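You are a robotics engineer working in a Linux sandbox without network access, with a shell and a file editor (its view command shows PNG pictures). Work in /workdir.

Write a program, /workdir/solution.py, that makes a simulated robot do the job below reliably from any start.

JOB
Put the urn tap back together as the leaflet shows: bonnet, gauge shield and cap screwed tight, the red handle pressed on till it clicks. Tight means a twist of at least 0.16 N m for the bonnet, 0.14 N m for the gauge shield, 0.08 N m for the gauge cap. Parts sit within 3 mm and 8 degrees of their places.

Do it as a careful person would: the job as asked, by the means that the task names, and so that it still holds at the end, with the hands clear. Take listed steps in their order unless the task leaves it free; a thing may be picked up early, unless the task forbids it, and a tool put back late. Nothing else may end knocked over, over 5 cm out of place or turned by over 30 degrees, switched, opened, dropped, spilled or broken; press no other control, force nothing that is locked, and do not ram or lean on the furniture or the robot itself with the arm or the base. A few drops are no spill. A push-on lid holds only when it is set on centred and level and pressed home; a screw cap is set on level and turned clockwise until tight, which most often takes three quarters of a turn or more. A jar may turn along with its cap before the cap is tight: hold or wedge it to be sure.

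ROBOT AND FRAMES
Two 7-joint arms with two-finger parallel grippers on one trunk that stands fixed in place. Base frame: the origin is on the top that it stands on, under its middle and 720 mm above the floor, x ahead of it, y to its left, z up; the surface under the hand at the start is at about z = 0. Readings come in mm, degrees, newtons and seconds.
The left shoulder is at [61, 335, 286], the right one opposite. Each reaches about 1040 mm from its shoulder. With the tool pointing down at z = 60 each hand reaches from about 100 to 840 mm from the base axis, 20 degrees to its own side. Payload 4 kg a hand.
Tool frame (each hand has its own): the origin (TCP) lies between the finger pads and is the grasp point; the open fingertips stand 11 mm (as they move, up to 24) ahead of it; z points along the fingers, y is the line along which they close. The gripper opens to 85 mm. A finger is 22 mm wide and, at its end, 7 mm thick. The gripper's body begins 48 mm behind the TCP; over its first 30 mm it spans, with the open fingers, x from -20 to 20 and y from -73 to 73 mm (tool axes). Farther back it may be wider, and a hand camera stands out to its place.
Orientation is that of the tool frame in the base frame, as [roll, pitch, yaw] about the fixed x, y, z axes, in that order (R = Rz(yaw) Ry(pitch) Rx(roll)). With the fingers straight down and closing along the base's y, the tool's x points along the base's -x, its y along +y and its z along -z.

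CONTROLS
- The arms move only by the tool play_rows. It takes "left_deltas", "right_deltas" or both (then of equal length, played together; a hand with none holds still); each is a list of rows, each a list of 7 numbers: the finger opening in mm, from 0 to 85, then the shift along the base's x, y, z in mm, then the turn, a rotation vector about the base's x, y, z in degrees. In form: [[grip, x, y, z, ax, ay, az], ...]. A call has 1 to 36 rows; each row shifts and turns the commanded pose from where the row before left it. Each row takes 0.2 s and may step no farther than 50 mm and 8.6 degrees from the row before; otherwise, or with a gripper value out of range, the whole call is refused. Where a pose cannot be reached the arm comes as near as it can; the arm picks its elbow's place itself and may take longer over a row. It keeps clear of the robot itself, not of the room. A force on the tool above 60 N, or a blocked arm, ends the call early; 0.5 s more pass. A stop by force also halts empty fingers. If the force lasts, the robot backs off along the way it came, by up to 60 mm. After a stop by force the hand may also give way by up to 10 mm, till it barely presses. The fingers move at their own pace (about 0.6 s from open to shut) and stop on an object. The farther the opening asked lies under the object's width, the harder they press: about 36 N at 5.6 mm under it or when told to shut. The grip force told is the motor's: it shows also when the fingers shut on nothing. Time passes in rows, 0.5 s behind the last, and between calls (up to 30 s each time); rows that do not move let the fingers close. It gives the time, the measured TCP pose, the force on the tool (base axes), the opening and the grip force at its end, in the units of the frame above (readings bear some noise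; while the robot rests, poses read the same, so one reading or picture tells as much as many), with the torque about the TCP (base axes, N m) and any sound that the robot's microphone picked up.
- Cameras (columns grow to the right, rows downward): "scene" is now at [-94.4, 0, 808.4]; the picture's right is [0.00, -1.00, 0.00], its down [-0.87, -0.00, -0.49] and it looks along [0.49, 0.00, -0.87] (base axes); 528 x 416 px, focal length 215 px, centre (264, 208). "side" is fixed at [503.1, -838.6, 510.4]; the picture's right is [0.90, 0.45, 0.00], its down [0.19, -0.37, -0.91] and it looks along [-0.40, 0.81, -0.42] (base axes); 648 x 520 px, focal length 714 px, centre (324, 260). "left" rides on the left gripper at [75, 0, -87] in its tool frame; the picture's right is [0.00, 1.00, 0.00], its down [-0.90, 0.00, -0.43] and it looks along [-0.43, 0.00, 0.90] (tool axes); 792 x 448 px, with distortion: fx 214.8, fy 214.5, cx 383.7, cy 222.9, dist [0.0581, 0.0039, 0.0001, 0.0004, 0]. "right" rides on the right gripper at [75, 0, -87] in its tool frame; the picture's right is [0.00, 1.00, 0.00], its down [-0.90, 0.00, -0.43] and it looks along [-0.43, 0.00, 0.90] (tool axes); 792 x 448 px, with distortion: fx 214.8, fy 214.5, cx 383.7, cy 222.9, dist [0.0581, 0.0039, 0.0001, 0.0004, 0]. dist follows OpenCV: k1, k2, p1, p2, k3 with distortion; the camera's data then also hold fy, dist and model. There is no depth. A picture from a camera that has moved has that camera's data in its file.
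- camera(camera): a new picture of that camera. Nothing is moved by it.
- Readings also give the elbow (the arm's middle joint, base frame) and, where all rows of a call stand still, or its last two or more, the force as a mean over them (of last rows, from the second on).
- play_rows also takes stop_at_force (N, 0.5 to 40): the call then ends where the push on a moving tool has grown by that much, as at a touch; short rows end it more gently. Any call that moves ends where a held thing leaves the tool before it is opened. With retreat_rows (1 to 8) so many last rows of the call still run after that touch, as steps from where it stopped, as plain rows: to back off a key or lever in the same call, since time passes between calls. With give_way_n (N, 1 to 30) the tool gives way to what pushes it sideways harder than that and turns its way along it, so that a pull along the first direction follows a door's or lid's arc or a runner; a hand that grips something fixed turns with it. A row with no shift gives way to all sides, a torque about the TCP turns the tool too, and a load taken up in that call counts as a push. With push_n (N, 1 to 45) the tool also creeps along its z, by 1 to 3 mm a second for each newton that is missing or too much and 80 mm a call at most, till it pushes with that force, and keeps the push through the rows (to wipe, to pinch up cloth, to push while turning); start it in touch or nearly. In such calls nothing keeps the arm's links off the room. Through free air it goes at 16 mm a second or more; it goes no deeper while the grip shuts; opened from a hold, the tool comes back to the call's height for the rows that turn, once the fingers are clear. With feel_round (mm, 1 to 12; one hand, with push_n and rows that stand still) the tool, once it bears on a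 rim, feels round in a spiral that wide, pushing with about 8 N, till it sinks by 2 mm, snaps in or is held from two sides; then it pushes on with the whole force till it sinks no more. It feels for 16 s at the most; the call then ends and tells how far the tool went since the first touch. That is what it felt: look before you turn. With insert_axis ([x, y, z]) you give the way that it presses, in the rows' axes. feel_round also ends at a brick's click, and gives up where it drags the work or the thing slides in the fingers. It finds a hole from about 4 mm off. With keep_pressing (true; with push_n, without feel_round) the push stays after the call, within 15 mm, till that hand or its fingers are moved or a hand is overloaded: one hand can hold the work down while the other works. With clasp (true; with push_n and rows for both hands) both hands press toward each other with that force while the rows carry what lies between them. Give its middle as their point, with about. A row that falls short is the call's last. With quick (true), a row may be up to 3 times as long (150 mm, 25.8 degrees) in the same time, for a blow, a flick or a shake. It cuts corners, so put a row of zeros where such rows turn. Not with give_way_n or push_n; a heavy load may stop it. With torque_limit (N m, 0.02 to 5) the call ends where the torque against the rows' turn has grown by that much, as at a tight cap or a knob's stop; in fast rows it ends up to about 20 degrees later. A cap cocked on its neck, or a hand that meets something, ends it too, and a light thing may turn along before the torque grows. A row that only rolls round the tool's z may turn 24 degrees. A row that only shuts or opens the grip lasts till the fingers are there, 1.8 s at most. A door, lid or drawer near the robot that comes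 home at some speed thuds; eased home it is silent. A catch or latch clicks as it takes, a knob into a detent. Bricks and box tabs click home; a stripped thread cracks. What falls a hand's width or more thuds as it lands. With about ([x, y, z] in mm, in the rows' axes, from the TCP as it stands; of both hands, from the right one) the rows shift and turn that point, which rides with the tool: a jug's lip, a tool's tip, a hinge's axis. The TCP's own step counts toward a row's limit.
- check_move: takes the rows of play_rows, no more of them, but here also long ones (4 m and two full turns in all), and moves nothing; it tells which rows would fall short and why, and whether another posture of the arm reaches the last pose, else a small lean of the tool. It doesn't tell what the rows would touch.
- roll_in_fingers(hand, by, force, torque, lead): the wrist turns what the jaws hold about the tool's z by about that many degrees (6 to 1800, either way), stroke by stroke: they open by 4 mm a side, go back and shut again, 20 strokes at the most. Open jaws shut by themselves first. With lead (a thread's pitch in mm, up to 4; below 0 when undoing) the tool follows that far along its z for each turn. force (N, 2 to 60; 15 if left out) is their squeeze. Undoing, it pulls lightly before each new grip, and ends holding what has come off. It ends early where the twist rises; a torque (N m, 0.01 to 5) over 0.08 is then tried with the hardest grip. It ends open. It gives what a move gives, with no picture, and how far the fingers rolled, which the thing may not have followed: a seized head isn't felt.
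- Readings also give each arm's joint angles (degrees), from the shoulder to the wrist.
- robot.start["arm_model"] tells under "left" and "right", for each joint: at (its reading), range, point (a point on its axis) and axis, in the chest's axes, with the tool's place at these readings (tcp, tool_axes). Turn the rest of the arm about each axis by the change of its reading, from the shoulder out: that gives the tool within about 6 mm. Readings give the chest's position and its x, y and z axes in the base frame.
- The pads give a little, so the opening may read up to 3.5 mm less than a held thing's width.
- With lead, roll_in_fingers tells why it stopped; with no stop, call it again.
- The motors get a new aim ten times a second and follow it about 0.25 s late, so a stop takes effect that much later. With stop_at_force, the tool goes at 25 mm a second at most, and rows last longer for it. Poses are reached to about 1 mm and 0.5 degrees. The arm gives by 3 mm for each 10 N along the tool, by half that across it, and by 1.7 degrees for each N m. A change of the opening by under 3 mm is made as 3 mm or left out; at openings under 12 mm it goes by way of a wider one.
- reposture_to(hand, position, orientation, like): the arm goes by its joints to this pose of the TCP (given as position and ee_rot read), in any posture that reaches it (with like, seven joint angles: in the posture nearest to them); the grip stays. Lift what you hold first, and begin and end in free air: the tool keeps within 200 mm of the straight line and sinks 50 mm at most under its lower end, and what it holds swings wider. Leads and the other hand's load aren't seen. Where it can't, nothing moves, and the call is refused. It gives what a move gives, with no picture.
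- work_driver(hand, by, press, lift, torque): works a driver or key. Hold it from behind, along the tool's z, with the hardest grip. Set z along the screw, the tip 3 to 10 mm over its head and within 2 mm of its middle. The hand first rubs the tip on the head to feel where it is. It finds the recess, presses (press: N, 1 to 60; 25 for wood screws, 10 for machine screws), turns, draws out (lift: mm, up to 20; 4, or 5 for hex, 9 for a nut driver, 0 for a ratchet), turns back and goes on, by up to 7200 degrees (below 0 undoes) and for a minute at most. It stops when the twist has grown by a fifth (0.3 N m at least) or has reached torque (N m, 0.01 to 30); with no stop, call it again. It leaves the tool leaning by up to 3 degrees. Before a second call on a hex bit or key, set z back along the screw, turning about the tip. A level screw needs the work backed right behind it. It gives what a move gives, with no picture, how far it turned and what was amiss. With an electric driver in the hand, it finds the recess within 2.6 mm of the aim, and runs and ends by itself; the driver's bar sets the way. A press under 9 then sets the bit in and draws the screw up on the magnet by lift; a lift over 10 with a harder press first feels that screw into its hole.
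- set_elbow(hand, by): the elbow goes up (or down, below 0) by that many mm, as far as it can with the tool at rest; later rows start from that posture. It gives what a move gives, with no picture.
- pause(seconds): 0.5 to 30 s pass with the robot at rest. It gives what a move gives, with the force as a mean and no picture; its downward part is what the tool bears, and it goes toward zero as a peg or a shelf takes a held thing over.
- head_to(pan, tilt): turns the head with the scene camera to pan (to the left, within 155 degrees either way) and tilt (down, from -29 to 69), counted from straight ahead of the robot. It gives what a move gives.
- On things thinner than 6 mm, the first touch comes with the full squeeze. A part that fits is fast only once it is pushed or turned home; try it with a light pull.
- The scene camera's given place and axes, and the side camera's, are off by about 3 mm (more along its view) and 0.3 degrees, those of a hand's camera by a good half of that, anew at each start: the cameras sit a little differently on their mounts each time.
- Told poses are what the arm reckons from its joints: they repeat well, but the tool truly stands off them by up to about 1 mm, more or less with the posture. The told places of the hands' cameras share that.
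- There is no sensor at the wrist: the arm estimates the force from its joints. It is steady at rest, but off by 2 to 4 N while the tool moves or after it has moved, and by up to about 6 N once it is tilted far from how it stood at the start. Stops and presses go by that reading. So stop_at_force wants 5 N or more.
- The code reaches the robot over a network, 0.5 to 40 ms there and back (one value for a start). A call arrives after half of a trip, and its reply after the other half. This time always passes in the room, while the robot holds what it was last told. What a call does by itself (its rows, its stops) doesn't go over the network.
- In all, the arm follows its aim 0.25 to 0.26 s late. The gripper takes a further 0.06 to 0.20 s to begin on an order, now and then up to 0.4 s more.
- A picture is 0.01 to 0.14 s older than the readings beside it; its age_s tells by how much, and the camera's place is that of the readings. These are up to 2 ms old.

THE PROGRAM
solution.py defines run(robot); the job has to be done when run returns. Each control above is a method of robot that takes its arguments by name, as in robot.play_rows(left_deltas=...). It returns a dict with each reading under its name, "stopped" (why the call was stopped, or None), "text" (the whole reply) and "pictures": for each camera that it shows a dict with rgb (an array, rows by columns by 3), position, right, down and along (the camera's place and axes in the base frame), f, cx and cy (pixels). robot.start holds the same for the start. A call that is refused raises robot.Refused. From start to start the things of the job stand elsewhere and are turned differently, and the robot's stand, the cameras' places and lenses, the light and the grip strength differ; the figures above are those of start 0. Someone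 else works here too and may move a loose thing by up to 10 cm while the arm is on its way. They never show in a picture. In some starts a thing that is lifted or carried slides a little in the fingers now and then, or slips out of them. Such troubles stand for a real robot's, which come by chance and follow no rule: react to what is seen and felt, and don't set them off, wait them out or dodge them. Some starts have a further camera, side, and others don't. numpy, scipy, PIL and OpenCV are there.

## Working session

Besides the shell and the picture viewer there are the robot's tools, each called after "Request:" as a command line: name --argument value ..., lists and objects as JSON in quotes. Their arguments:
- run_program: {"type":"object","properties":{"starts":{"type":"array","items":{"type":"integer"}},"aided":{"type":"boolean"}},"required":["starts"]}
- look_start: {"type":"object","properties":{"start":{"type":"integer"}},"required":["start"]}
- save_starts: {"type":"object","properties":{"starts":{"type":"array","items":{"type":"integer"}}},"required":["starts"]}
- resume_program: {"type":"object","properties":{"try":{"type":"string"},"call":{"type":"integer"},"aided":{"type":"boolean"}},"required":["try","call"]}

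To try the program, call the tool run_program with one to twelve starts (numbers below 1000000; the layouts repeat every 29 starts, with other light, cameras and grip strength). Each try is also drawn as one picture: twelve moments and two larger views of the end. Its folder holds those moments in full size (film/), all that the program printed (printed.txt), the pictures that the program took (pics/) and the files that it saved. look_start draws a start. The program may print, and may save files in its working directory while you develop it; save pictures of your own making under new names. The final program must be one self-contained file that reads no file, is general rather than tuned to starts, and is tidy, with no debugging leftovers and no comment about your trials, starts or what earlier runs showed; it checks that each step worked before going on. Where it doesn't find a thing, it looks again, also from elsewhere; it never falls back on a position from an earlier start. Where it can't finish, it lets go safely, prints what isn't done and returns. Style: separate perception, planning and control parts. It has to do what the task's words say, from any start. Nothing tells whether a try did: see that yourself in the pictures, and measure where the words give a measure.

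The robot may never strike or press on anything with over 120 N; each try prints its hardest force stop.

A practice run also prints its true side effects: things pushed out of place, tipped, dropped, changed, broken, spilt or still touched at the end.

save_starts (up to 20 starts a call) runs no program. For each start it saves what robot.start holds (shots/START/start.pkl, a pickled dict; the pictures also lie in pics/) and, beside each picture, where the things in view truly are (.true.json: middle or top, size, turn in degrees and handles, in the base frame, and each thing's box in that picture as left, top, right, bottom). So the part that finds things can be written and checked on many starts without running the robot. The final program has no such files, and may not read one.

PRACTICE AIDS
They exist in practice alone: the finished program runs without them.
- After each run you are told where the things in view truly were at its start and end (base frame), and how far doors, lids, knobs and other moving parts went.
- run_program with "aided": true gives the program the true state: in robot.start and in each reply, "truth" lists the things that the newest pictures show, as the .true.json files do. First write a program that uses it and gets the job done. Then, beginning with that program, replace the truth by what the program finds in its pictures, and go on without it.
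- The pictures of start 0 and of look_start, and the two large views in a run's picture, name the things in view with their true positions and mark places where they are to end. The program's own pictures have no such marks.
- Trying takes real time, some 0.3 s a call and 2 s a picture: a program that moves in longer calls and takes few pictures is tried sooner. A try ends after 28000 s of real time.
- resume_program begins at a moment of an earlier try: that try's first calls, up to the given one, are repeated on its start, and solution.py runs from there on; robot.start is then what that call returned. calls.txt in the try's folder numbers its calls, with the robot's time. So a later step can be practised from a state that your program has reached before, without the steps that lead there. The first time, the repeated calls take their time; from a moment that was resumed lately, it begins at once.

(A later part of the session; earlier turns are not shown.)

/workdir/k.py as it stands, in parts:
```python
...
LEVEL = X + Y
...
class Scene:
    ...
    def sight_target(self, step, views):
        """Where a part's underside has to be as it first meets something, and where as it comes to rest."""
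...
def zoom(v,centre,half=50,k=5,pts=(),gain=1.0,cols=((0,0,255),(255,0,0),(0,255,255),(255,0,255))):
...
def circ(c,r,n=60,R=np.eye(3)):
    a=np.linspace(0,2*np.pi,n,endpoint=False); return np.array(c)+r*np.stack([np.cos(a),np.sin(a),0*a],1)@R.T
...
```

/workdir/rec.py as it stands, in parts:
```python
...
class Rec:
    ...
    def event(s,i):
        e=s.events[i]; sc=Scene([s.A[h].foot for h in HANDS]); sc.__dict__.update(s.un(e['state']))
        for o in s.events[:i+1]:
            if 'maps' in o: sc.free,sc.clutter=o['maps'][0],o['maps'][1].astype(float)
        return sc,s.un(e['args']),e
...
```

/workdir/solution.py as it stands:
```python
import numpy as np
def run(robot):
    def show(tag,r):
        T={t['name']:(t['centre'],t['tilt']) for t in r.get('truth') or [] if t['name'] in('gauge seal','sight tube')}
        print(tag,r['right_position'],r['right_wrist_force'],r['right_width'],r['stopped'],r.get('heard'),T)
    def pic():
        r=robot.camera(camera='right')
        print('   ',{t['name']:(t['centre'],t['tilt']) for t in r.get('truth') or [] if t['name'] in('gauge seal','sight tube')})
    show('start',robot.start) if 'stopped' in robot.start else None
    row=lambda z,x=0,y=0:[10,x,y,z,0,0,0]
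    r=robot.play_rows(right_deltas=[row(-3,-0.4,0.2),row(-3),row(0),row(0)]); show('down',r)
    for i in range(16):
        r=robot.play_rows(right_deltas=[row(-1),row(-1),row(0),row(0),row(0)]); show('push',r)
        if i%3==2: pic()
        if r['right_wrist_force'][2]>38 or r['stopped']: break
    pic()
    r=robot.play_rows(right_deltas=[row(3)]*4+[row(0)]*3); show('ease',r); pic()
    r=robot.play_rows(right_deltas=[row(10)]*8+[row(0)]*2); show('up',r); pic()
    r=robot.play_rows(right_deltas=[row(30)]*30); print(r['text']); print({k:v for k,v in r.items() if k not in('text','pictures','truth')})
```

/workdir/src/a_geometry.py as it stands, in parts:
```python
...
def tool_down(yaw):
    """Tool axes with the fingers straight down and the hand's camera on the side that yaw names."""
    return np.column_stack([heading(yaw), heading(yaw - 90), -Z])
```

Request:
resume_program --try "runs/034_start6" --call 702 --aided true

```text
start 6: the program ran to its end; ended at 1114 s after 28 calls; force stops 0; side effects: tap tube is still touched; picture: runs/035_start6/film.png
truly, at the start (base frame, mm): seat cup middle [61.0, -127.0, 11.0], turned 77.0 degrees; valve stem middle [181.0, 155.0, 26.0], turned 26.0 degrees; valve spring middle [150.0, -183.0, 8.0], turned -127.0 degrees; gauge seal middle [302.0, -302.0, 4.0], turned -96.0 degrees; sight tube middle [260.0, 171.0, 54.0], turned -110.0 degrees; bonnet middle [83.0, 71.0, 21.0], turned -40.0 degrees; tap handle middle [108.0, 229.0, 9.0], turned 64.0 degrees; gauge shield middle [255.0, 321.0, 14.0], turned 51.0 degrees; gauge cap middle [213.0, -195.0, 8.0], turned -145.0 degrees; leaflet middle [453.0, 11.0, 133.0], turned -91.0 degrees; spacer bush middle [335.0, -332.0, 8.0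], turned -91.0 degrees; draining block middle [269.0, 194.0, 9.0], turned -110.0 degrees; wash jet middle [267.0, -339.0, 17.0], turned -91.0 degrees; wash jet middle [267.0, -383.0, 17.0], turned -91.0 degrees; wash jet middle [222.0, -339.0, 17.0], turned -91.0 degrees; thrust washer middle [335.0, -397.0, 3.0], turned -91.0 degrees
truly, at the end (base frame, mm): seat cup middle [231.0, 59.0, 69.0], turned -166.0 degrees; valve stem middle [231.0, 60.0, 92.0], turned 27.0 degrees; valve spring middle [231.0, 60.0, 92.0], turned -140.0 degrees; gauge seal middle [229.0, -8.0, 86.0], turned -27.0 degrees; sight tube middle [229.0, -9.0, 502.0], turned -133.0 degrees; bonnet middle [230.0, 59.0, 85.0], turned 64.0 degrees; tap handle middle [231.0, 60.0, 132.0], turned -91.0 degrees; gauge shield middle [255.0, 321.0, 14.0], turned 51.0 degrees; gauge cap middle [213.0, -195.0, 8.0], turned -145.0 degrees; folded blue t-shirt middle [160.0, 613.0, 31.0], turned -89.0 degrees; folded blue t-shirt middle [161.0, 604.0, 10.0], turned -92.0 degrees
.0, 86.0], 0), 'sight tube': ([229.0, -7.0, 140.0], 0)}
    {'gauge seal': ([229.0, -8.0, 86.0], 0), 'sight tube': ([229.0, -7.0, 140.0], 0)}
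ease [228.6, -7.6, 176.6] [2.0, 0.9, 0.6] 13.7 None None {'gauge seal': ([229.0, -8.0, 86.0], 0), 'sight tube': ([229.0, -9.0, 145.0], 1)}
    {'gauge seal': ([229.0, -8.0, 86.0], 0), 'sight tube': ([229.0, -9.0, 145.0], 1)}
up [228.1, -7.5, 256.6] [2.0, 0.3, 1.4] 13.7 None None {'gauge seal': ([229.0, -8.0, 86.0], 0), 'sight tube': ([228.0, -9.0, 225.0], 1)}
    {'gauge seal': ([229.0, -8.0, 86.0], 0), 'sight tube': ([228.0, -9.0, 225.0], 1)}
t: 1113.6
left_position: [300.3, 674.5, 331.8]
left_ee_rot: [-179.9, -0.1, 55.0]
left_wrist_force: [0.2, 1.5, -1.3]
left_moment: [-0.45, 0.02, -0.05]
left_width: 25.8
left_grasp_force: 0.0
left_joint angles: [-51.4, 14.9, 5.2, 84.4, -1.3, 80.6, 1.5]
left_elbow: [123.9, 418.9, 691.9]
right_position: [228.3, -7.7, 532.8]
right_ee_rot: [179.8, -0.2, 59.5]
right_wrist_force: [2.1, 0.5, 2.1]
right_moment: [-0.05, 0.22, 0.19]
right_width: 13.7
right_grasp_force: 18.5
right_joint angles: [40.0, 14.1, -35.5, 50.3, 9.5, 117.7, -10.7]
right_elbow: [139.9, -272.1, 694.9]
right hand out of reach, approached as far as the arm can: row 10 (row 10: joint 6 at its end (1 is at the shoulder); short by 24.0 mm and 0.0 degrees)
right joints allow a turn about the tool's z of: [170.0, -180.0]
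chest position: [0.2, -0.0, 285.8]
chest axes: [[1.0, 0.0, 0.0], [0.0, 1.0, 0.0], [0.0, 0.0, 1.0]]
head pan, tilt: [-5.5, 64.5]
{'stopped': None, 't': 1113.6, 'left_position': [300.3, 674.5, 331.8], 'left_ee_rot': [-179.9, -0.1, 55.0], 'left_wrist_force': [0.2, 1.5, -1.3], 'left_moment': [-0.45, 0.02, -0.05], 'left_width': 25.8, 'left_grasp_force': 0.0, 'left_joint angles': [-51.4, 14.9, 5.2, 84.4, -1.3, 80.6, 1.5], 'left_elbow': [123.9, 418.9, 691.9], 'right_position': [228.3, -7.7, 532.8], 'right_ee_rot': [179.8, -0.2, 59.5], 'right_wrist_force': [2.1, 0.5, 2.1], 'right_moment': [-0.05, 0.22, 0.19], 'right_width': 13.7, 'right_grasp_force': 18.5, 'right_joint angles': [40.0, 14.1, -35.5, 50.3, 9.5, 117.7, -10.7], 'right_elbow': [139.9, -272.1, 694.9], 'right hand out of reach, approached as far as the arm can': 'row 10 (row 10: joint 6 at its end (1 is at the shoulder); short by 24.0 mm and 0.0 degrees)', "right joints allow a turn about the tool's z of": [170.0, -180.0], 'chest position': [0.2, -0.0, 285.8], 'chest axes': [[1.0, 0.0, 0.0], [0.0, 1.0, 0.0], [0.0, 0.0, 1.0]], 'head pan, tilt': [-5.5, 64.5]}
```

```bash
cd /workdir; head -c 5000 runs/035_start6/printed.txt | cut -c1-200 | head -40
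```

```text
start [228.9, -7.4, 202.5] [2.7, 1.8, 3.5] 14.1 None None {'gauge seal': ([229.0, -9.0, 92.0], 8), 'sight tube': ([230.0, -8.0, 152.0], 1)}
down [228.7, -7.0, 197.5] [1.9, -0.1, 5.5] 14.1 None None {'gauge seal': ([229.0, -9.0, 92.0], 7), 'sight tube': ([230.0, -8.0, 147.0], 1)}
push [228.5, -6.5, 196.5] [1.3, 0.7, 7.6] 14.1 None None {'gauge seal': ([229.0, -8.0, 91.0], 2), 'sight tube': ([229.0, -7.0, 146.0], 0)}
push [228.4, -6.5, 196.0] [1.7, 0.9, 11.3] 14.1 None None {'gauge seal': ([229.0, -8.0, 91.0], 0), 'sight tube': ([229.0, -7.0, 145.0], 0)}
push [228.6, -6.2, 195.7] [2.0, 0.3, 13.6] 14.1 None None {'gauge seal': ([229.0, -8.0, 91.0], 0), 'sight tube': ([229.0, -7.0, 145.0], 0)}
    {'gauge seal': ([229.0, -8.0, 91.0], 0), 'sight tube': ([229.0, -7.0, 145.0], 0)}
push [229.1, -5.4, 195.1] [1.6, 0.3, 17.1] 14.1 None None {'gauge seal': ([229.0, -8.0, 91.0], 1), 'sight tube': ([230.0, -6.0, 145.0], 1)}
push [229.3, -5.2, 192.8] [1.0, 0.0, 17.1] 14.1 None None {'gauge seal': ([229.0, -8.0, 89.0], 1), 'sight tube': ([230.0, -6.0, 143.0], 1)}
push [229.0, -5.4, 190.6] [0.9, 0.4, 16.3] 14.1 None None {'gauge seal': ([229.0, -8.0, 88.0], 1), 'sight tube': ([230.0, -6.0, 142.0], 1)}
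    {'gauge seal': ([229.0, -8.0, 88.0], 1), 'sight tube': ([230.0, -6.0, 142.0], 1)}
push [228.6, -5.0, 188.9] [1.7, 0.6, 16.4] 13.7 None None {'gauge seal': ([229.0, -8.0, 87.0], 1), 'sight tube': ([229.0, -6.0, 141.0], 1)}
push [228.8, -5.0, 187.7] [0.6, -0.2, 16.2] 13.7 None None {'gauge seal': ([229.0, -8.0, 86.0], 1), 'sight tube': ([230.0, -6.0, 140.0], 1)}
push [228.9, -5.7, 185.5] [1.3, 0.5, 16.6] 13.7 None None {'gauge seal': ([229.0, -8.0, 86.0], 1), 'sight tube': ([230.0, -6.0, 140.0], 1)}
    {'gauge seal': ([229.0, -8.0, 86.0], 1), 'sight tube': ([230.0, -6.0, 140.0], 1)}
push [228.9, -5.4, 183.4] [1.2, 0.5, 16.6] 13.7 None None {'gauge seal': ([229.0, -8.0, 86.0], 1), 'sight tube': ([230.0, -7.0, 140.0], 1)}
push [229.1, -5.6, 181.4] [1.9, 0.4, 16.4] 13.7 None None {'gauge seal': ([229.0, -8.0, 86.0], 1), 'sight tube': ([230.0, -7.0, 140.0], 1)}
push [228.9, -5.5, 181.0] [2.9, -0.9, 20.0] 13.7 None None {'gauge seal': ([229.0, -8.0, 86.0], 1), 'sight tube': ([230.0, -6.0, 140.0], 1)}
    {'gauge seal': ([229.0, -8.0, 86.0], 1), 'sight tube': ([230.0, -6.0, 140.0], 1)}
push [229.2, -5.3, 177.6] [2.0, 0.1, 16.6] 13.7 None None {'gauge seal': ([229.0, -8.0, 86.0], 1), 'sight tube': ([230.0, -6.0, 140.0], 1)}
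push [228.9, -5.2, 175.4] [2.7, 1.0, 17.8] 13.7 None None {'gauge seal': ([229.0, -8.0, 86.0], 1), 'sight tube': ([230.0, -6.0, 140.0], 1)}
push [229.0, -5.4, 173.4] [3.6, 1.4, 17.7] 13.7 None None {'gauge seal': ([229.0, -8.0, 86.0], 1), 'sight tube': ([229.0, -7.0, 140.0], 1)}
    {'gauge seal': ([229.0, -8.0, 86.0], 1), 'sight tube': ([229.0, -7.0, 140.0], 1)}
push [229.1, -5.3, 171.6] [2.4, 0.8, 17.2] 13.7 None None {'gauge seal': ([229.0, -8.0, 86.0], 0), 'sight tube': ([229.0, -7.0, 140.0], 0)}
    {'gauge seal': ([229.0, -8.0, 86.0], 0), 'sight tube': ([229.0, -7.0, 140.0], 0)}
ease [228.6, -7.6, 176.6] [2.0, 0.9, 0.6] 13.7 None None {'gauge seal': ([229.0, -8.0, 86.0], 0), 'sight tube': ([229.0, -9.0, 145.0], 1)}
    {'gauge seal': ([229.0, -8.0, 86.0], 0), 'sight tube': ([229.0, -9.0, 145.0], 1)}
up [228.1, -7.5, 256.6] [2.0, 0.3, 1.4] 13.7 None None {'gauge seal': ([229.0, -8.0, 86.0], 0), 'sight tube': ([228.0, -9.0, 225.0], 1)}
    {'gauge seal': ([229.0, -8.0, 86.0], 0), 'sight tube': ([228.0, -9.0, 225.0], 1)}
t: 1113.6
left_position: [300.3, 674.5, 331.8]
left_ee_rot: [-179.9, -0.1, 55.0]
left_wrist_force: [0.2, 1.5, -1.3]
left_moment: [-0.45, 0.02, -0.05]
left_width: 25.8
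left_grasp_force: 0.0
left_joint angles: [-51.4, 14.9, 5.2, 84.4, -1.3, 80.6, 1.5]
left_elbow: [123.9, 418.9, 691.9]
right_position: [228.3, -7.7, 532.8]
right_ee_rot: [179.8, -0.2, 59.5]
right_wrist_force: [2.1, 0.5, 2.1]
```

```bash
cd /workdir && cat > eB.py <<'E'

def run(robot):
    np.set_printoptions(precision=1,suppress=True)
    S={'r':robot.start}
    def call(n,h,tag,**k):
        r=S['r']=getattr(robot,n)(**k)
        print(tag,r[h+'_position'],r[h+'_wrist_force'],r[h+'_width'],r[h+'_grasp_force'],(r['stopped'] or '')[:30]); return r
    def pic(h):
        r=robot.camera(camera=h)
        print('   ',[(t['centre'],t['tilt']) for t in r.get('truth') or [] if t['name'] in('gauge seal',)])
    call('play_rows','right','away',right_deltas=[[10,0,0,20,0,0,0]]*5+[[10,0,-30,0,0,0,-4]]*12)
    o=Rotation.from_matrix(tool_down(-45.6)).as_euler('xyz',degrees=True).tolist()
    call('reposture_to','left','repo',hand='left',position=[229,-8.5,300],orientation=o,like=[35,27,-39,113,23,48,-41])
    def go(p,g,n=1,tag='go',**k):
        d=(np.array(p)-S['r']['left_position'])/n
        call('play_rows','left',tag,left_deltas=[[g,*d.round(1).tolist(),0,0,0]]*n+[[g,0,0,0,0,0,0]]*2,**k)
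    go([229,-8.6,140],26,10); pic('left')
    go([229,-8.6,122],26,5); go([229,-8.6,115.5],26,4)
    call('play_rows','left','grip',left_deltas=[[8,0,0,0,0,0,0]]); pic('left')
    for i in range(7):
        call('play_rows','left','pull',left_deltas=[[8,0,0,2,0,0,0]]+[[8,0,0,0,0,0,0]]*2); pic('left')
    go([228.8,-8.3,130],8,3); pic('left')
    for z in (126,123,120,118,116.5,115): go([228.8,-8.3,z],8); pic('left')
    call('play_rows','left','open',left_deltas=[[23,0,0,0,0,0,0]]); pic('left')
    go([228.8,-8.3,140],23,3); pic('left')
E
cat src/a_*.py eB.py > solution.py
```

```text
(no output)
```

Request:
resume_program --try "runs/034_start6" --call 702 --aided true

```text
start 6: the program ran to its end; ended at 1117 s after 40 calls; force stops 0; side effects: tap tube is still touched; picture: runs/036_start6/film.png
truly, at the start (base frame, mm): seat cup middle [61.0, -127.0, 11.0], turned 77.0 degrees; valve stem middle [181.0, 155.0, 26.0], turned 26.0 degrees; valve spring middle [150.0, -183.0, 8.0], turned -127.0 degrees; gauge seal middle [302.0, -302.0, 4.0], turned -96.0 degrees; sight tube middle [260.0, 171.0, 54.0], turned -110.0 degrees; bonnet middle [83.0, 71.0, 21.0], turned -40.0 degrees; tap handle middle [108.0, 229.0, 9.0], turned 64.0 degrees; gauge shield middle [255.0, 321.0, 14.0], turned 51.0 degrees; gauge cap middle [213.0, -195.0, 8.0], turned -145.0 degrees; leaflet middle [453.0, 11.0, 133.0], turned -91.0 degrees; spacer bush middle [335.0, -332.0, 8.0], turned -91.0 degrees; draining block middle [269.0, 194.0, 9.0], turned -110.0 degrees; wash jet middle [267.0, -339.0, 17.0], turned -91.0 degrees; wash jet middle [267.0, -383.0, 17.0], turned -91.0 degrees; wash jet middle [222.0, -339.0, 17.0], turned -91.0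 degrees; thrust washer middle [335.0, -397.0, 3.0], turned -91.0 degrees
truly, at the end (base frame, mm): gauge seal middle [229.0, -9.0, 70.0], turned -30.0 degrees; sight tube middle [228.0, -368.0, 251.0], turned -174.0 degrees; bonnet middle [230.0, 59.0, 85.0], turned 64.0 degrees; tap handle middle [231.0, 60.0, 132.0], turned -91.0 degrees; gauge shield middle [255.0, 321.0, 14.0], turned 51.0 degrees; gauge cap middle [213.0, -195.0, 8.0], turned -145.0 degrees; leaflet middle [453.0, 11.0, 133.0], turned -91.0 degrees; draining block middle [269.0, 195.0, 9.0], turned -109.0 degrees; wash jet middle [222.0, -383.0, 17.0], turned -91.0 degrees; wash jet middle [222.0, -339.0, 17.0], turned -91.0 degrees; wash jet middle [267.0, -383.0, 17.0], turned -91.0 degrees; wash jet middle [267.0, -339.0, 17.0], turned -91.0 degrees; wash jet middle [177.0, -382.0, 17.0], turned -91.0 degrees; wash jet middle [177.0, -338.0, 17.0], turned -91.0 degrees; jet block middle [222.0, -361.0, 8.0], turned -91.0 degrees; spacer bush middle [335.0, -332.0, 8.0], turned -91.0 degrees
away [228.1, -367.8, 302.5] [1.3, 1.6, 0.5] 14.1 18.8 
repo [228.8, -8.6, 299.5] [0.5, -0.7, -0.3] 25.8 0.0 
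go [228.6, -8.2, 139.8] [0.5, -0.2, -1.1] 25.8 0.1 
    [([229.0, -9.0, 92.0], 8)]
go [229.4, -9.3, 121.4] [-1.5, -0.4, 2.0] 25.8 0.0 
go [229.4, -8.0, 115.8] [-0.4, -0.8, -1.0] 25.8 0.0 
grip [229.2, -8.4, 115.9] [0.0, -0.8, -0.5] 12.5 16.0 
    [([229.0, -9.0, 92.0], 7)]
pull [229.2, -8.4, 115.9] [0.6, -1.9, -6.6] 12.5 15.7 
    [([229.0, -9.0, 92.0], 7)]
pull [229.0, -8.3, 116.7] [0.9, -0.7, -13.1] 12.5 15.0 
    [([229.0, -9.0, 92.0], 7)]
pull [228.9, -8.4, 121.8] [-2.1, -1.1, -0.4] 12.5 15.8 
    [([229.0, -9.0, 98.0], 7)]
pull [228.8, -8.5, 123.9] [-0.2, -1.3, -1.7] 12.5 15.4 
    [([229.0, -9.0, 100.0], 7)]
pull [229.0, -8.0, 125.5] [-0.6, -0.8, 0.9] 12.5 15.6 
    [([229.0, -8.0, 101.0], 7)]
pull [229.2, -8.0, 127.2] [0.6, -1.0, -0.7] 12.5 15.8 
    [([229.0, -8.0, 103.0], 7)]
pull [229.2, -7.8, 130.2] [0.8, -1.0, -0.6] 12.5 15.2 
    [([229.0, -8.0, 106.0], 6)]
go [229.0, -9.0, 129.9] [1.4, -0.5, 0.1] 12.5 14.9 
    [([229.0, -9.0, 106.0], 7)]
go [228.2, -8.2, 126.0] [2.3, -0.7, -0.3] 12.5 15.9 
    [([229.0, -8.0, 102.0], 7)]
go [229.3, -8.3, 122.9] [1.4, -0.5, 0.5] 12.5 15.4 
    [([230.0, -9.0, 99.0], 7)]
go [228.2, -8.2, 119.8] [1.3, -1.3, 0.0] 12.5 14.9 
    [([229.0, -9.0, 95.0], 7)]
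go [229.1, -8.3, 117.6] [0.3, -0.6, -0.4] 12.5 15.3 
    [([229.0, -9.0, 93.0], 7)]
go [229.1, -8.3, 116.4] [-0.5, -0.3, -1.6] 12.5 14.9 
    [([229.0, -9.0, 92.0], 7)]
go [229.3, -8.1, 115.3] [0.0, 0.3, -0.4] 12.5 15.4 
    [([229.0, -9.0, 91.0], 7)]
open [229.3, -8.1, 115.3] [0.0, 0.2, -0.2] 22.8 0.1 
    [([229.0, -9.0, 70.0], 0)]
go [228.6, -8.4, 139.8] [0.3, -0.4, -0.8] 22.8 0.0 
    [([229.0, -9.0, 70.0], 0)]
```

```bash
cd /workdir && sed -n '/=== shield/,$p' runs/034_start1/trace.txt | sed -n '/>> lower/,$p' | grep -v PIC | cut -c1-175 | head -42; echo; for s in 0 2 25; do sed -n '/=== shield/,/=== cap/p' runs/034_start$s/trace.txt | grep -E "SIGHT_TARGET|SIGHT_LOAD|stopped" | tail -4| cut -c1-200; done
```

```text
528  783.3 >> lower 
529  783.3 E74 SIGHT_LOAD 0.6s shield slid False 0.69 0.69 held [ -0.5   0.  100.7] ax [ -0.    0.  -57.3] | [190.9 -73.6 250.5] tilt 0 yaw -137 TRUE [191.0, -73.0, 251.0] til
530  785.8 r play (7, array([38.1, 64.5,  0. ]))  -> [228.6  -8.3 302.8] F [ 0.6  0.8 -1.1] w 23.2 41.1 q [46, 10, -19, 98, 4, 74, -6]   
531  785.8 E75 SIGHT_LOAD 0.6s shield slid False 0.72 0.67 held [ -0.5   0.  100.7] ax [ -0.    0.  -57.3] | [228.5  -8.9 250.1] tilt 0 yaw -137 TRUE [229.0, -9.0, 250.0] tilt
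531  785.8 E76 SIGHT_TARGET 0.4s meets [230.4  -8.6 159.8] rests [229.6  -9.2  87.8] tap [230.2  58.4  -0.3]
532  787.5 r play (1, array([1.8, 0.4, 0. ]))  -> [231.4  -7.7 302.7] F [ 0.3  1.4 -1.3] w 23.2 40.8 q [46, 10, -19, 97, 4, 74, -6]   
533  789.2 r play (6, array([ -1. ,  -0.2, -30.7]))  -> [230.6  -8.1 272.2] F [ 0.7  0.4 -0.7] w 23.2 40.9 q [46, 11, -19, 102, 4, 68, -7]   
534  790.0 r play (1, array([ 0. ,  0. , -1.7])) {'stop_at_force': 6.0} -> [230.5  -8.  270.2] F [ 0.4  0.5 -1. ] w 23.2 40.9 q [46, 11, -19, 102, 4, 68, -7]   
535  790.7 r play (1, array([ 0. ,  0. , -1.2])) {'stop_at_force': 6.0} -> [230.6  -8.2 268.9] F [ 0.4  0.6 -0.7] w 23.2 41.3 q [46, 11, -19, 102, 4, 68, -7]   
536  791.4 r play (1, array([-0.1,  0.2, -1.4])) {'stop_at_force': 6.0} -> [230.1  -7.  267.6] F [ 0.5  0.4 -0.2] w 23.2 41.1 q [46, 12, -20, 102, 4, 67, -7]   
537  792.1 r play (1, array([ 0.2, -0.5, -1.6])) {'stop_at_force': 6.0} -> [230.5  -8.3 266.5] F [ 0.8  0.9 -0.7] w 23.2 40.9 q [46, 12, -19, 102, 4, 67, -7]   
538  793.4 r play (1, array([-0.1,  0.3, -2. ])) {'stop_at_force': 6.0} -> [230.5  -7.8 265.8] F [ 1.  -0.2  0.1] w 23.2 41.4 q [46, 12, -19, 102, 4, 67, -7] stopped in row 1 
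539  795.3 r play (7, array([ 0. ,  0. , 36.9]))  -> [230.3  -8.1 303. ] F [ 0.8  0.5 -0.8] w 23.2 40.5 q [46, 10, -20, 97, 4, 74, -6]   
541  796.8 r play (4, array([-39.1, -65.5,   0. ]))  -> [191.  -73.9 303. ] F [ 1.6  1.1 -0.7] w 23.2 41.2 q [43, -1, -19, 109, 0, 72, -3]   
541  796.8 >> lower 
542  796.8 E77 SIGHT_LOAD 0.6s shield slid False 0.70 0.70 held [ -0.5   0.  100.7] ax [ -0.    0.  -57.3] | [191.  -74.3 250.3] tilt 0 yaw -138 TRUE [191.0, -74.0, 251.0] til
543  799.4 r play (7, array([38.2, 64.5, -0.3]))  -> [229.3  -9.3 302.9] F [ 0.5 -0.7 -1.2] w 23.2 40.6 q [45, 9, -20, 98, 4, 73, -7]   
544  799.4 E78 SIGHT_LOAD 0.6s shield slid False 0.70 0.65 held [ -0.5   0.  100.7] ax [ -0.    0.  -57.3] | [229.3  -9.6 250.2] tilt 0 yaw -138 TRUE [229.0, -9.0, 250.0] tilt
544  799.4 E79 SIGHT_TARGET 0.4s meets [228.   -8.4 159.5] rests [229.9  -9.3  87.5] tap [230.5  58.5  -0.6]
545  801.1 r play (1, array([-1.6,  1.2,  0. ]))  -> [227.7  -8.3 302.5] F [ 0.  -0.7 -0.7] w 23.2 40.6 q [45, 9, -20, 98, 4, 73, -7]   
546  802.9 r play (6, array([  0. ,   0.2, -30.8]))  -> [227.7  -7.8 271.5] F [ 0.  -0.2 -1.8] w 23.2 40.3 q [45, 11, -20, 102, 4, 68, -8]   
547  803.6 r play (1, array([ 0. ,  0. , -1.3])) {'stop_at_force': 6.0} -> [227.7  -7.6 270.4] F [ 0.2 -0.3 -1.9] w 23.2 40.7 q [45, 11, -20, 102, 4, 68, -8]   
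548  804.3 r play (1, array([ 0.1, -0.2, -1.7])) {'stop_at_force': 6.0} -> [227.7  -7.6 268.5] F [-0.4  0.1 -1.8] w 23.2 40.6 q [45, 11, -20, 102, 4, 67, -8]   
549  805.0 r play (1, array([ 0. , -0.3, -1.3])) {'stop_at_force': 6.0} -> [228.1  -8.6 267.1] F [-0.5  0.5 -1.4] w 23.2 41.3 q [45, 11, -20, 103, 4, 67, -8]   
550  805.7 r play (1, array([-0.2,  0.3, -1.4])) {'stop_at_force': 6.0} -> [227.7  -7.6 266.1] F [-0.1  0.5 -1.5] w 23.2 40.9 q [45, 11, -20, 103, 4, 67, -8]   
551  806.4 r play (1, array([ 0. , -0.3, -1.9])) {'stop_at_force': 6.0} -> [228.   -7.2 265.6] F [1.  0.3 2.8] w 23.2 40.2 q [46, 11, -20, 103, 5, 66, -8]   
552  807.4 r play (1, array([-0.3, -0.6, -2.9])) {'stop_at_force': 6.0} -> [228.1  -8.1 265.1] F [ 0.7  0.3 -0.1] w 23.2 41.2 q [45, 11, -20, 103, 4, 66, -8] stopped in row 1 
553  809.3 r play (7, array([ 0. ,  0. , 37.3]))  -> [227.6  -8.  303.4] F [ 0.6  0.5 -0.6] w 23.2 41.3 q [45, 9, -21, 98, 4, 73, -7]   
555  810.8 r play (4, array([-36.5, -65.1,   0. ]))  -> [191.1 -73.8 302.5] F [ 0.7  0.8 -1.5] w 23.2 40.6 q [42, -1, -20, 109, -1, 72, -2]   
555  810.8 >> lower 
556  810.8 E80 SIGHT_LOAD 0.6s shield slid False 0.72 0.71 held [ -0.5   0.  100.7] ax [ -0.    0.  -57.3] | [190.8 -74.  249.8] tilt 0 yaw -137 TRUE [191.0, -74.0, 251.0] til
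557  813.3 r play (7, array([38.2, 64.5, -0.3]))  -> [229.4  -8.6 302.2] F [ 0.  -0.3  0.5] w 23.2 40.5 q [44, 10, -21, 98, 3, 73, -6]   
558  813.3 E81 SIGHT_LOAD 0.6s shield slid False 0.73 0.73 held [ -0.5   0.  100.7] ax [ -0.    0.  -57.3] | [229.1  -8.8 249.5] tilt 0 yaw -137 TRUE [229.0, -9.0, 250.0] tilt
558  813.3 E82 SIGHT_TARGET 0.4s meets [228.5  -8.1 159.2] rests [229.7  -9.2  87.2] tap [230.3  58.5  -0.9]
559  815.0 r play (1, array([-0.2,  1.1,  0. ]))  -> [229.   -7.3 302.3] F [ 0.1 -0.3 -0.2] w 23.2 40.7 q [44, 10, -21, 98, 3, 73, -6]   
560  816.8 r play (6, array([  0.2,  -0.2, -30.9]))  -> [229.4  -7.8 271.5] F [ 0.3 -0.1  0.8] w 23.2 41.1 q [44, 11, -21, 102, 4, 68, -7]   
561  817.5 r play (1, array([-0.1,  0.2, -1.6])) {'stop_at_force': 6.0} -> [229.5  -7.7 269.8] F [ 0.1 -0.5  0.2] w 23.2 41.1 q [44, 11, -21, 102, 4, 67, -7]   
562  818.2 r play (1, array([-0.3,  0.2, -1.4])) {'stop_at_force': 6.0} -> [229.4  -7.7 268.4] F [ 0.5 -0.6 -0.3] w 23.2 40.6 q [44, 11, -21, 102, 4, 67, -7]   
563  818.9 r play (1, array([ 0. ,  0. , -1.5])) {'stop_at_force': 6.0} -> [229.   -6.7 267.2] F [ 0.9 -0.2 -0.4] w 23.2 41.0 q [44, 11, -21, 102, 4, 67, -7]   
564  819.6 r play (1, array([ 0.1, -0.5, -1.8])) {'stop_at_force': 6.0} -> [229.5  -7.5 265.7] F [0.7 0.5 1. ] w 23.2 40.4 q [44, 11, -21, 103, 4, 66, -7]   
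565  820.7 r play (1, array([-0.3,  0.1, -1.8])) {'stop_at_force': 6.0} -> [229.5  -7.4 265.7] F [0.5 0.6 1.1] w 23.2 41.1 q [44, 12, -21, 103, 4, 67, -7] stopped in row 1 (ri
566  822.6 r play (7, array([ 0. ,  0. , 36.4]))  -> [229.5  -7.5 302.4] F [ 0.  -0.1 -1.8] w 23.2 40.7 q [44, 10, -21, 98, 4, 73, -6]   

478  797.0 E68 SIGHT_LOAD 0.6s shield slid False 0.73 0.74 held [ 0.  -0.  99.9] ax [ -0.   -0.  -57.3] | [227.8  20.8 249.2] tilt 0 yaw 52 TRUE [228.0, 21.0, 250.0] tilt 0 (n478)
480  799.6 E69 SIGHT_LOAD 0.6s shield slid False 0.68 0.68 held [ 0.  -0.  99.9] ax [ -0.   -0.  -57.3] | [265.  -44.1 249.3] tilt 0 yaw 52 TRUE [265.0, -44.0, 250.0] tilt 0 (n480)
480  799.6 E70 SIGHT_TARGET 0.4s meets [262.9 -44.2 160.2] rests [264.8 -44.7  88.2] tap [265.4  22.8   0.1]
499  819.5 E71 SIGHT_LOAD 0.6s shield slid False 0.67 0.64 held [ 0.  -0.  99.9] ax [ -0.   -0.  -57.3] | [264.6 -44.7 135. ] tilt 0 yaw 52 TRUE [265.0, -44.0, 136.0] tilt 0 (n499)
530  832.0 E72 SIGHT_LOAD 0.6s shield slid False 0.72 0.73 held [ -0.1  -0.  100.7] ax [ -0.   -0.  -57.3] | [210.5  -8.2 250.2] tilt 0 yaw 52 TRUE [211.0, -9.0, 251.0] tilt 0 (n530)
532  834.6 E73 SIGHT_LOAD 0.6s shield slid False 0.71 0.71 held [ -0.1  -0.  100.7] ax [ -0.   -0.  -57.3] | [229.6 -80.8 250.2] tilt 0 yaw 52 TRUE [230.0, -81.0, 251.0] tilt 0 (n532)
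532  834.6 E74 SIGHT_TARGET 0.4s meets [227.7 -79.2 159.4] rests [229.2 -79.1  87.4] tap [229.6 -11.   -0.7]
565  864.8 E75 SIGHT_LOAD 0.6s shield slid False 0.70 0.70 held [ -0.1  -0.  100.7] ax [ -0.   -0.  -57.3] | [229.2 -79.  135. ] tilt 0 yaw 52 TRUE [229.0, -79.0, 136.0] tilt 0 (n565)
510  776.7 E69 SIGHT_LOAD 0.6s shield slid False 0.75 0.78 held [-0.3  0.  99.7] ax [  0.4   0.  -57.3] | [228.3 -79.5 248.8] tilt 0 yaw -131 TRUE [229.0, -79.0, 250.0] tilt 0 (n510)
510  776.7 E70 SIGHT_TARGET 0.4s meets [230.5 -79.6 159.4] rests [229.1 -79.9  87.4] tap [229.6 -12.2  -0.7]
535  802.3 r play (3, array([ 0. ,  0. , -8.1])) {'stop_at_force': 6.0} -> [228.6 -80.6 186.6] F [2.2 2.1 4.5] w 23.6 39.9 q [20, 12, -41, 122, 11, 49, -8] stopped in row 3 (right hand): the force on 
536  802.3 E71 SIGHT_LOAD 0.6s shield slid False 0.77 0.76 held [-0.3  0.  99.7] ax [  0.4   0.  -57.3] | [229.  -80.1 134.9] tilt 0 yaw -131 TRUE [229.0, -79.0, 136.0] tilt 0 (n536)
```

```bash
cd /workdir && for s in 0 1 2 6 24 25; do sed -n '/=== cup/,/=== stem/p' runs/034_start$s/trace.txt | grep -oE "w (1[0-9]|2[01])\.[0-9] [0-9.]+" | sort | uniq -c | sort -rn | head -3 | tr '\n' ';'; echo; done; grep -l "cup" e*.py; grep -n "squeeze\|grip" runs/00*/printed.txt 2>/dev/null | head -20;  sed -n '/=== cup/,/=== stem/p' runs/034_start6/trace.txt | grep -E "TROUBLE|SIGHT|>>|left the|thud" | cut -c1-180
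```

```text
      4 w 18.4 3.1;      3 w 18.4 3.0;      2 w 18.4 3.5;
      4 w 19.2 2.7;      3 w 19.2 2.4;      3 w 19.2 2.3;
      4 w 19.2 2.0;      3 w 19.2 1.9;      2 w 19.2 2.3;
      4 w 19.4 1.9;      3 w 19.8 2.5;      3 w 19.4 2.5;
      5 w 19.2 2.3;      5 w 19.2 2.2;      5 w 19.2 1.9;
      9 w 18.4 3.8;      4 w 18.4 3.5;      3 w 18.4 3.7;
e3.py
e4.py
runs/005_start0/printed.txt:50:grip 85 | t 155.9 [249.9, 59.9, 249.9] [-179.9, 0.1, -90.2] F [-0.8, 1.3, 0.8] M [-0.21, -0.1, 0.01] w 85.3 0.1 q [53, 7, -2, 110, 0, 63, 35]  
runs/005_start0/printed.txt:51:grip 60 | t 157.1 [249.9, 59.9, 249.9] [-179.9, 0.1, -90.2] F [-0.8, 1.3, 0.7] M [-0.22, -0.11, 0.01] w 60.5 0.0 q [53, 7, -2, 110, 0, 63, 35]  
runs/005_start0/printed.txt:52:grip 40 | t 158.4 [249.9, 59.9, 249.8] [-179.9, 0.1, -90.2] F [-0.9, 1.3, 0.7] M [-0.21, -0.12, 0.04] w 40.3 0.2 q [53, 7, -2, 110, 0, 63, 35]  
runs/005_start0/printed.txt:53:grip 30 | t 159.4 [249.9, 59.9, 249.8] [-179.9, 0.1, -90.2] F [-0.9, 1.3, 0.7] M [-0.23, -0.11, 0.03] w 30.2 0.1 q [53, 7, -2, 110, 0, 63, 35]  
runs/005_start0/printed.txt:54:grip 20 | t 160.4 [250.0, 59.9, 249.8] [-179.9, 0.1, -90.2] F [-0.9, 1.3, 0.8] M [-0.22, -0.11, 0.03] w 20.5 0.1 q [53, 7, -2, 110, 0, 63, 35]  
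runs/005_start0/printed.txt:55:grip 10 | t 161.4 [250.0, 59.9, 249.8] [-179.9, 0.1, -90.2] F [-0.9, 1.2, 0.7] M [-0.21, -0.12, 0.02] w 10.4 0.1 q [53, 7, -2, 110, 0, 63, 35]  
runs/005_start0/printed.txt:56:grip 0 | t 162.5 [250.0, 59.9, 249.7] [-179.9, 0.1, -90.2] F [-0.9, 1.3, 0.7] M [-0.2, -0.11, 0.03] w 0.0 26.3 q [53, 7, -2, 110, 0, 63, 35]  
runs/005_start0/printed.txt:57:grip 85 | t 163.9 [250.0, 59.8, 249.7] [-179.9, 0.1, -90.2] F [-0.9, 1.4, 0.8] M [-0.25, -0.12, 0.0] w 85.0 0.0 q [53, 7, -2, 110, 0, 63, 35]  
runs/007_start0/printed.txt:26:grip 19 | t 30.7 [ 170.6 -282.8  165.2] F [0.  1.  0.9] M [-0.24, 0.05, 0.02] w 19.1 0.0 q [80, 50, 0, 56, 0, 75, -64]  {"left joints allow a turn about the tool's z of": [60.0, 0.0]}
runs/007_start0/printed.txt:39:grip 35 | t 45.1 [299.   48.7 222.1] F [-0.5 -0.7  0.5] M [0.04, -0.12, 0.12] w 35.3 0.1 q [38, 15, -15, 107, 5, 59, 35]  {"left joints allow a turn about the tool's z of": [210.0, -290.0]}
runs/008_start0/printed.txt:47:grip 19 | t 40.6 [ 189.  -318.7   34.3] F [-0.4 -0.1  0.7] M [-0.11, -0.07, 0.0] w 18.4 2.6 q [79, 63, 1, 51, -1, 65, -48]  
runs/008_start0/printed.txt:60:grip 35 | t 53.1 [267.4  23.9  96.4] F [0.2 0.2 1.8] M [-0.09, -0.03, 0.11] w 35.3 0.0 q [44, 28, -16, 118, 12, 36, 22]  
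runs/009_start0/printed.txt:7:grip 4 | t 75.3 [198.7 213.9  54.4] F [1.6 0.4 1. ] M [-0.11, 0.39, 0.13] w 7.9 29.7 q [80, 49, 8, 80, -7, 51, -70]  
runs/009_start0/printed.txt:16:grip 25 | t 86.2 [265.3  24.3 119.9] F [0.6 0.4 0.2] M [0.04, 0.15, 0.18] w 24.8 0.1 q [67, 28, 10, 110, -7, 44, -53]  {'heard': 'thud'}
runs/009_start0/printed.txt:23:grip 11 | t 104.4 [ 99.  -93.   29.2] F [-0.1  1.1  0.1] M [-0.12, 0.08, 0.08] w 14.8 19.8 q [81, 40, -5, 110, 6, 30, -60]  
runs/009_start0/printed.txt:32:grip 30 | t 116.2 [264.2  21.8 111.8] F [-0.4  0.8  1.1] M [-0.13, -0.02, 0.11] w 29.9 0.0 q [44, 26, -16, 117, 11, 39, 22]  
runs/009_start0/printed.txt:36:grip 30 | t 123.8 [ 177.9 -101.    33.5] F [-1.4  0.7  1.8] M [-0.08, -0.24, 0.03] w 40.3 32.7 q [71, 41, -4, 106, 5, 34, -49]  
  6   15.1 >> assemble =================== cup
  6   15.1 >> survey 
 43   83.0 >> take left cost 0.6 lean 0
 44   83.0 E1 SIGHT 0.3s cup [  61.4 -126.5   11.3] tilt 0 yaw -0 TRUE [61.0, -127.0, 11.0] tilt 0 (n44)
 46   85.4 E2 SIGHT 0.3s cup [  61.5 -126.6   11. ] tilt 0 yaw -0 TRUE [61.0, -127.0, 11.0] tilt 0 (n46)
 49   90.9 !! TROUBLE in take the fingers did not close on it
 49   90.9 !! TROUBLE in assemble the fingers did not close on it
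 49   90.9 >> recover 
 51   93.2 >> inspect 
 58  102.8 E3 SIGHT_FITTED 0.1s cup False | none
 63  108.7 E4 SIGHT_FITTED 0.1s cup False | none
 63  108.7 >> assemble =================== cup
 63  108.7 >> survey 
104  186.9 >> take left cost 0.6 lean 0
105  186.9 E6 SIGHT 0.3s cup [  -6.  -145.3   11.1] tilt 0 yaw 0 TRUE [-6.0, -146.0, 11.0] tilt 0 (n105)
107  189.7 E7 SIGHT 0.3s cup [  -6.1 -145.3   10.4] tilt 0 yaw 0 TRUE [-6.0, -146.0, 11.0] tilt 0 (n107)
115  200.8 l play (13, array([198.8, 270. ,   0. ]))  -> [111.2 -53.  136.7] F [-1.3 -1.7 -0.9] w 18.2 0.1 q [58, 28, -34, 112, 21, 47, -15] stopped in row 6 (left hand): the held 
115  200.8 !! TROUBLE in assemble it has slipped out of the fingers
115  200.8 >> recover 
116  201.7 >> inspect 
123  210.1 E8 SIGHT_FITTED 0.1s cup False | none
128  216.0 E9 SIGHT_FITTED 0.1s cup False | none
128  216.0 >> assemble =================== cup
128  216.0 >> survey 
169  293.4 >> take left cost 5.4 lean 9
170  293.4 E11 SIGHT 0.3s cup [-20.5 -79.7  10.5] tilt 90 yaw -169 TRUE [-20.0, -80.0, 10.0] tilt 90 (n170)
174  299.9 >> take left cost 9.0 lean 42
175  299.9 E12 SIGHT 0.3s cup [-19.8 -80.   10.4] tilt 90 yaw -169 TRUE [-20.0, -80.0, 10.0] tilt 90 (n175)
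177  301.9 E13 SIGHT 0.3s cup [-19.9 -80.1  10.4] tilt 90 yaw -169 TRUE [-20.0, -80.0, 10.0] tilt 90 (n177)
182  309.5 >> set_down 
183  309.5 E14 SIGHT_LOAD 0.1s cup slid False 0.87 0.87 held [-6.3  0.  34.4] ax [ 43.9   0.  -36.9] | [-46.2 -93.9  48.1] tilt 90 yaw -169 TRUE [-47.0, -94.0, 48.0] tilt 90 (n183)
188  316.2 E15 SIGHT_LOAD 0.1s cup slid False 0.95 1.00 held [-6.3  0.  34.4] ax [ 43.9   0.  -36.9] | [  19.9 -170.    46.1] tilt 0 yaw -49 TRUE [20.0, -170.0, 47.0] tilt 2 (n188)
196  326.8 >> take left cost 1.1 lean 0
197  326.8 E16 SIGHT 0.3s cup [  19.8 -170.1   11.3] tilt 0 yaw -49 TRUE [20.0, -171.0, 11.0] tilt 0 (n197)
199  329.2 E17 SIGHT 0.3s cup [  19.7 -170.    11.6] tilt 0 yaw -49 TRUE [20.0, -171.0, 11.0] tilt 0 (n199)
207  341.4 l play (13, array([172.9, 294.8,   0. ]))  -> [192.9 124.8 112.8] F [-0.3 -1.   0.3] w 18.6 2.1 q [30, 15, -32, 138, 16, 30, -14] stopped in row 13 (left hand): the held
209  343.2 >> lower 
210  343.2 E18 SIGHT_LOAD 0.1s cup slid True 0.09 0.74 held [-0.3  0.1 42.7] ax [  0.9   0.  -57.3] | [192.1 125.4 107.1] tilt 1 yaw 25 TRUE [193.0, 124.0, 108.0] tilt 1 (n210)
210  343.2 !! TROUBLE in lower it has slid in the fingers
210  343.2 !! TROUBLE in assemble it has slid in the fingers
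210  343.2 >> recover 
210  343.2 >> set_down 
211  343.2 E19 SIGHT_LOAD 0.1s cup slid False 0.74 0.74 held [-0.3  0.1 42.7] ax [  0.9   0.  -57.3] | [192.1 125.4 107.1] tilt 1 yaw 25 TRUE [193.0, 124.0, 108.0] tilt 1 (n211)
216  350.9 E20 SIGHT_LOAD 0.1s cup slid False 0.89 0.89 held [-0.3  0.1 42.7] ax [  0.9   0.  -57.3] | [410.2 310.3  45.7] tilt 0 yaw 85 TRUE [412.0, 310.0, 47.0] tilt 0 (n216)
220  356.6 >> assemble =================== cup
224  360.3 >> take left cost 0.7 lean 0
225  360.3 E21 SIGHT 0.3s cup [410.7 310.6  11.3] tilt 0 yaw 85 TRUE [411.0, 311.0, 11.0] tilt 0 (n225)
227  362.8 E22 SIGHT 0.3s cup [410.7 310.6  11.4] tilt 0 yaw 85 TRUE [411.0, 311.0, 11.0] tilt 0 (n227)
236  376.7 >> lower 
237  376.7 E23 SIGHT_LOAD 0.1s cup slid False 0.65 0.79 held [ 0.4  0.  38. ] ax [  0.1  -0.  -57.3] | [192.1 124.6 111.1] tilt 0 yaw 25 TRUE [193.0, 124.0, 109.0] tilt 1 (n237)
239  378.7 E24 SIGHT_LOAD 0.1s cup slid False 0.60 0.71 held [ 0.4  0.  38. ] ax [  0.1  -0.  -57.3] | [229.6  59.5 111. ] tilt 0 yaw 25 TRUE [230.0, 59.0, 109.0] tilt 0 (n239)
239  378.7 E25 SIGHT_TARGET 0.1s meets [229.9  60.   72.4] rests [229.9  60.   58.9] tap [229.9  59.7   0.4]
262  397.5 !! TROUBLE in lower it has slipped out of the fingers
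262  397.5 !! TROUBLE in assemble it has slipped out of the fingers
262  397.5 >> recover 
264  399.4 >> inspect 
270  403.8 E26 SIGHT_FITTED 0.1s cup True | [229.9  59.8  68.9] tilt 0 yaw -91 TRUE [231.0, 60.0, 69.0] tilt 0 (n270)
270  403.8 >> assemble =================== stem
```

```bash
cd /workdir && cat > t61.py <<'E'
from rec import *
ims=[]
for s in (1,0,2,25):
    R=Rec(34,s)
    for i,e in enumerate(R.events):
        if e['what']=='sight_target' and e['args'][0]==('step','shield'):
            sc,a,e=R.event(i); meets,rests=sc.sight_target(*a)
            t=e['truth']['sight tube']; print(s,i,meets,rests,t['centre'],t['tilt'],t['n'],e['n'])
            c=meets*LEVEL+(sc.tap.p[2]+174)*Z
            if len(ims)<7: ims.append(np.vstack([zoom(v,c,22,4.2,gain=1.0,pts=P) for v in a[1] for P in ([],[circ(c,7,16)])]))
cv2.imwrite('v/a.png',np.hstack(ims))
E
python3 t61.py
```

```text
1 76 [230.35  -8.61 159.84] [229.63  -9.24  87.84] [229.0, -9.0, 124.0] 0 531 531
1 79 [227.97  -8.38 159.52] [229.87  -9.32  87.52] [229.0, -9.0, 124.0] 0 544 544
1 82 [228.45  -8.11 159.24] [229.73  -9.22  87.24] [229.0, -9.0, 124.0] 0 558 558
1 89 [228.15  -8.95 159.65] [229.    -8.27  87.65] [229.0, -9.0, 124.0] 0 600 600
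0 70 [262.85 -44.18 160.2 ] [264.84 -44.71  88.2 ] [265.0, -44.0, 124.0] 0 480 480
2 74 [227.68 -79.22 159.37] [229.22 -79.13  87.37] [230.0, -80.0, 124.0] 0 532 532
25 70 [230.46 -79.56 159.35] [229.13 -79.9   87.35] [230.0, -79.0, 124.0] 0 510 510
```

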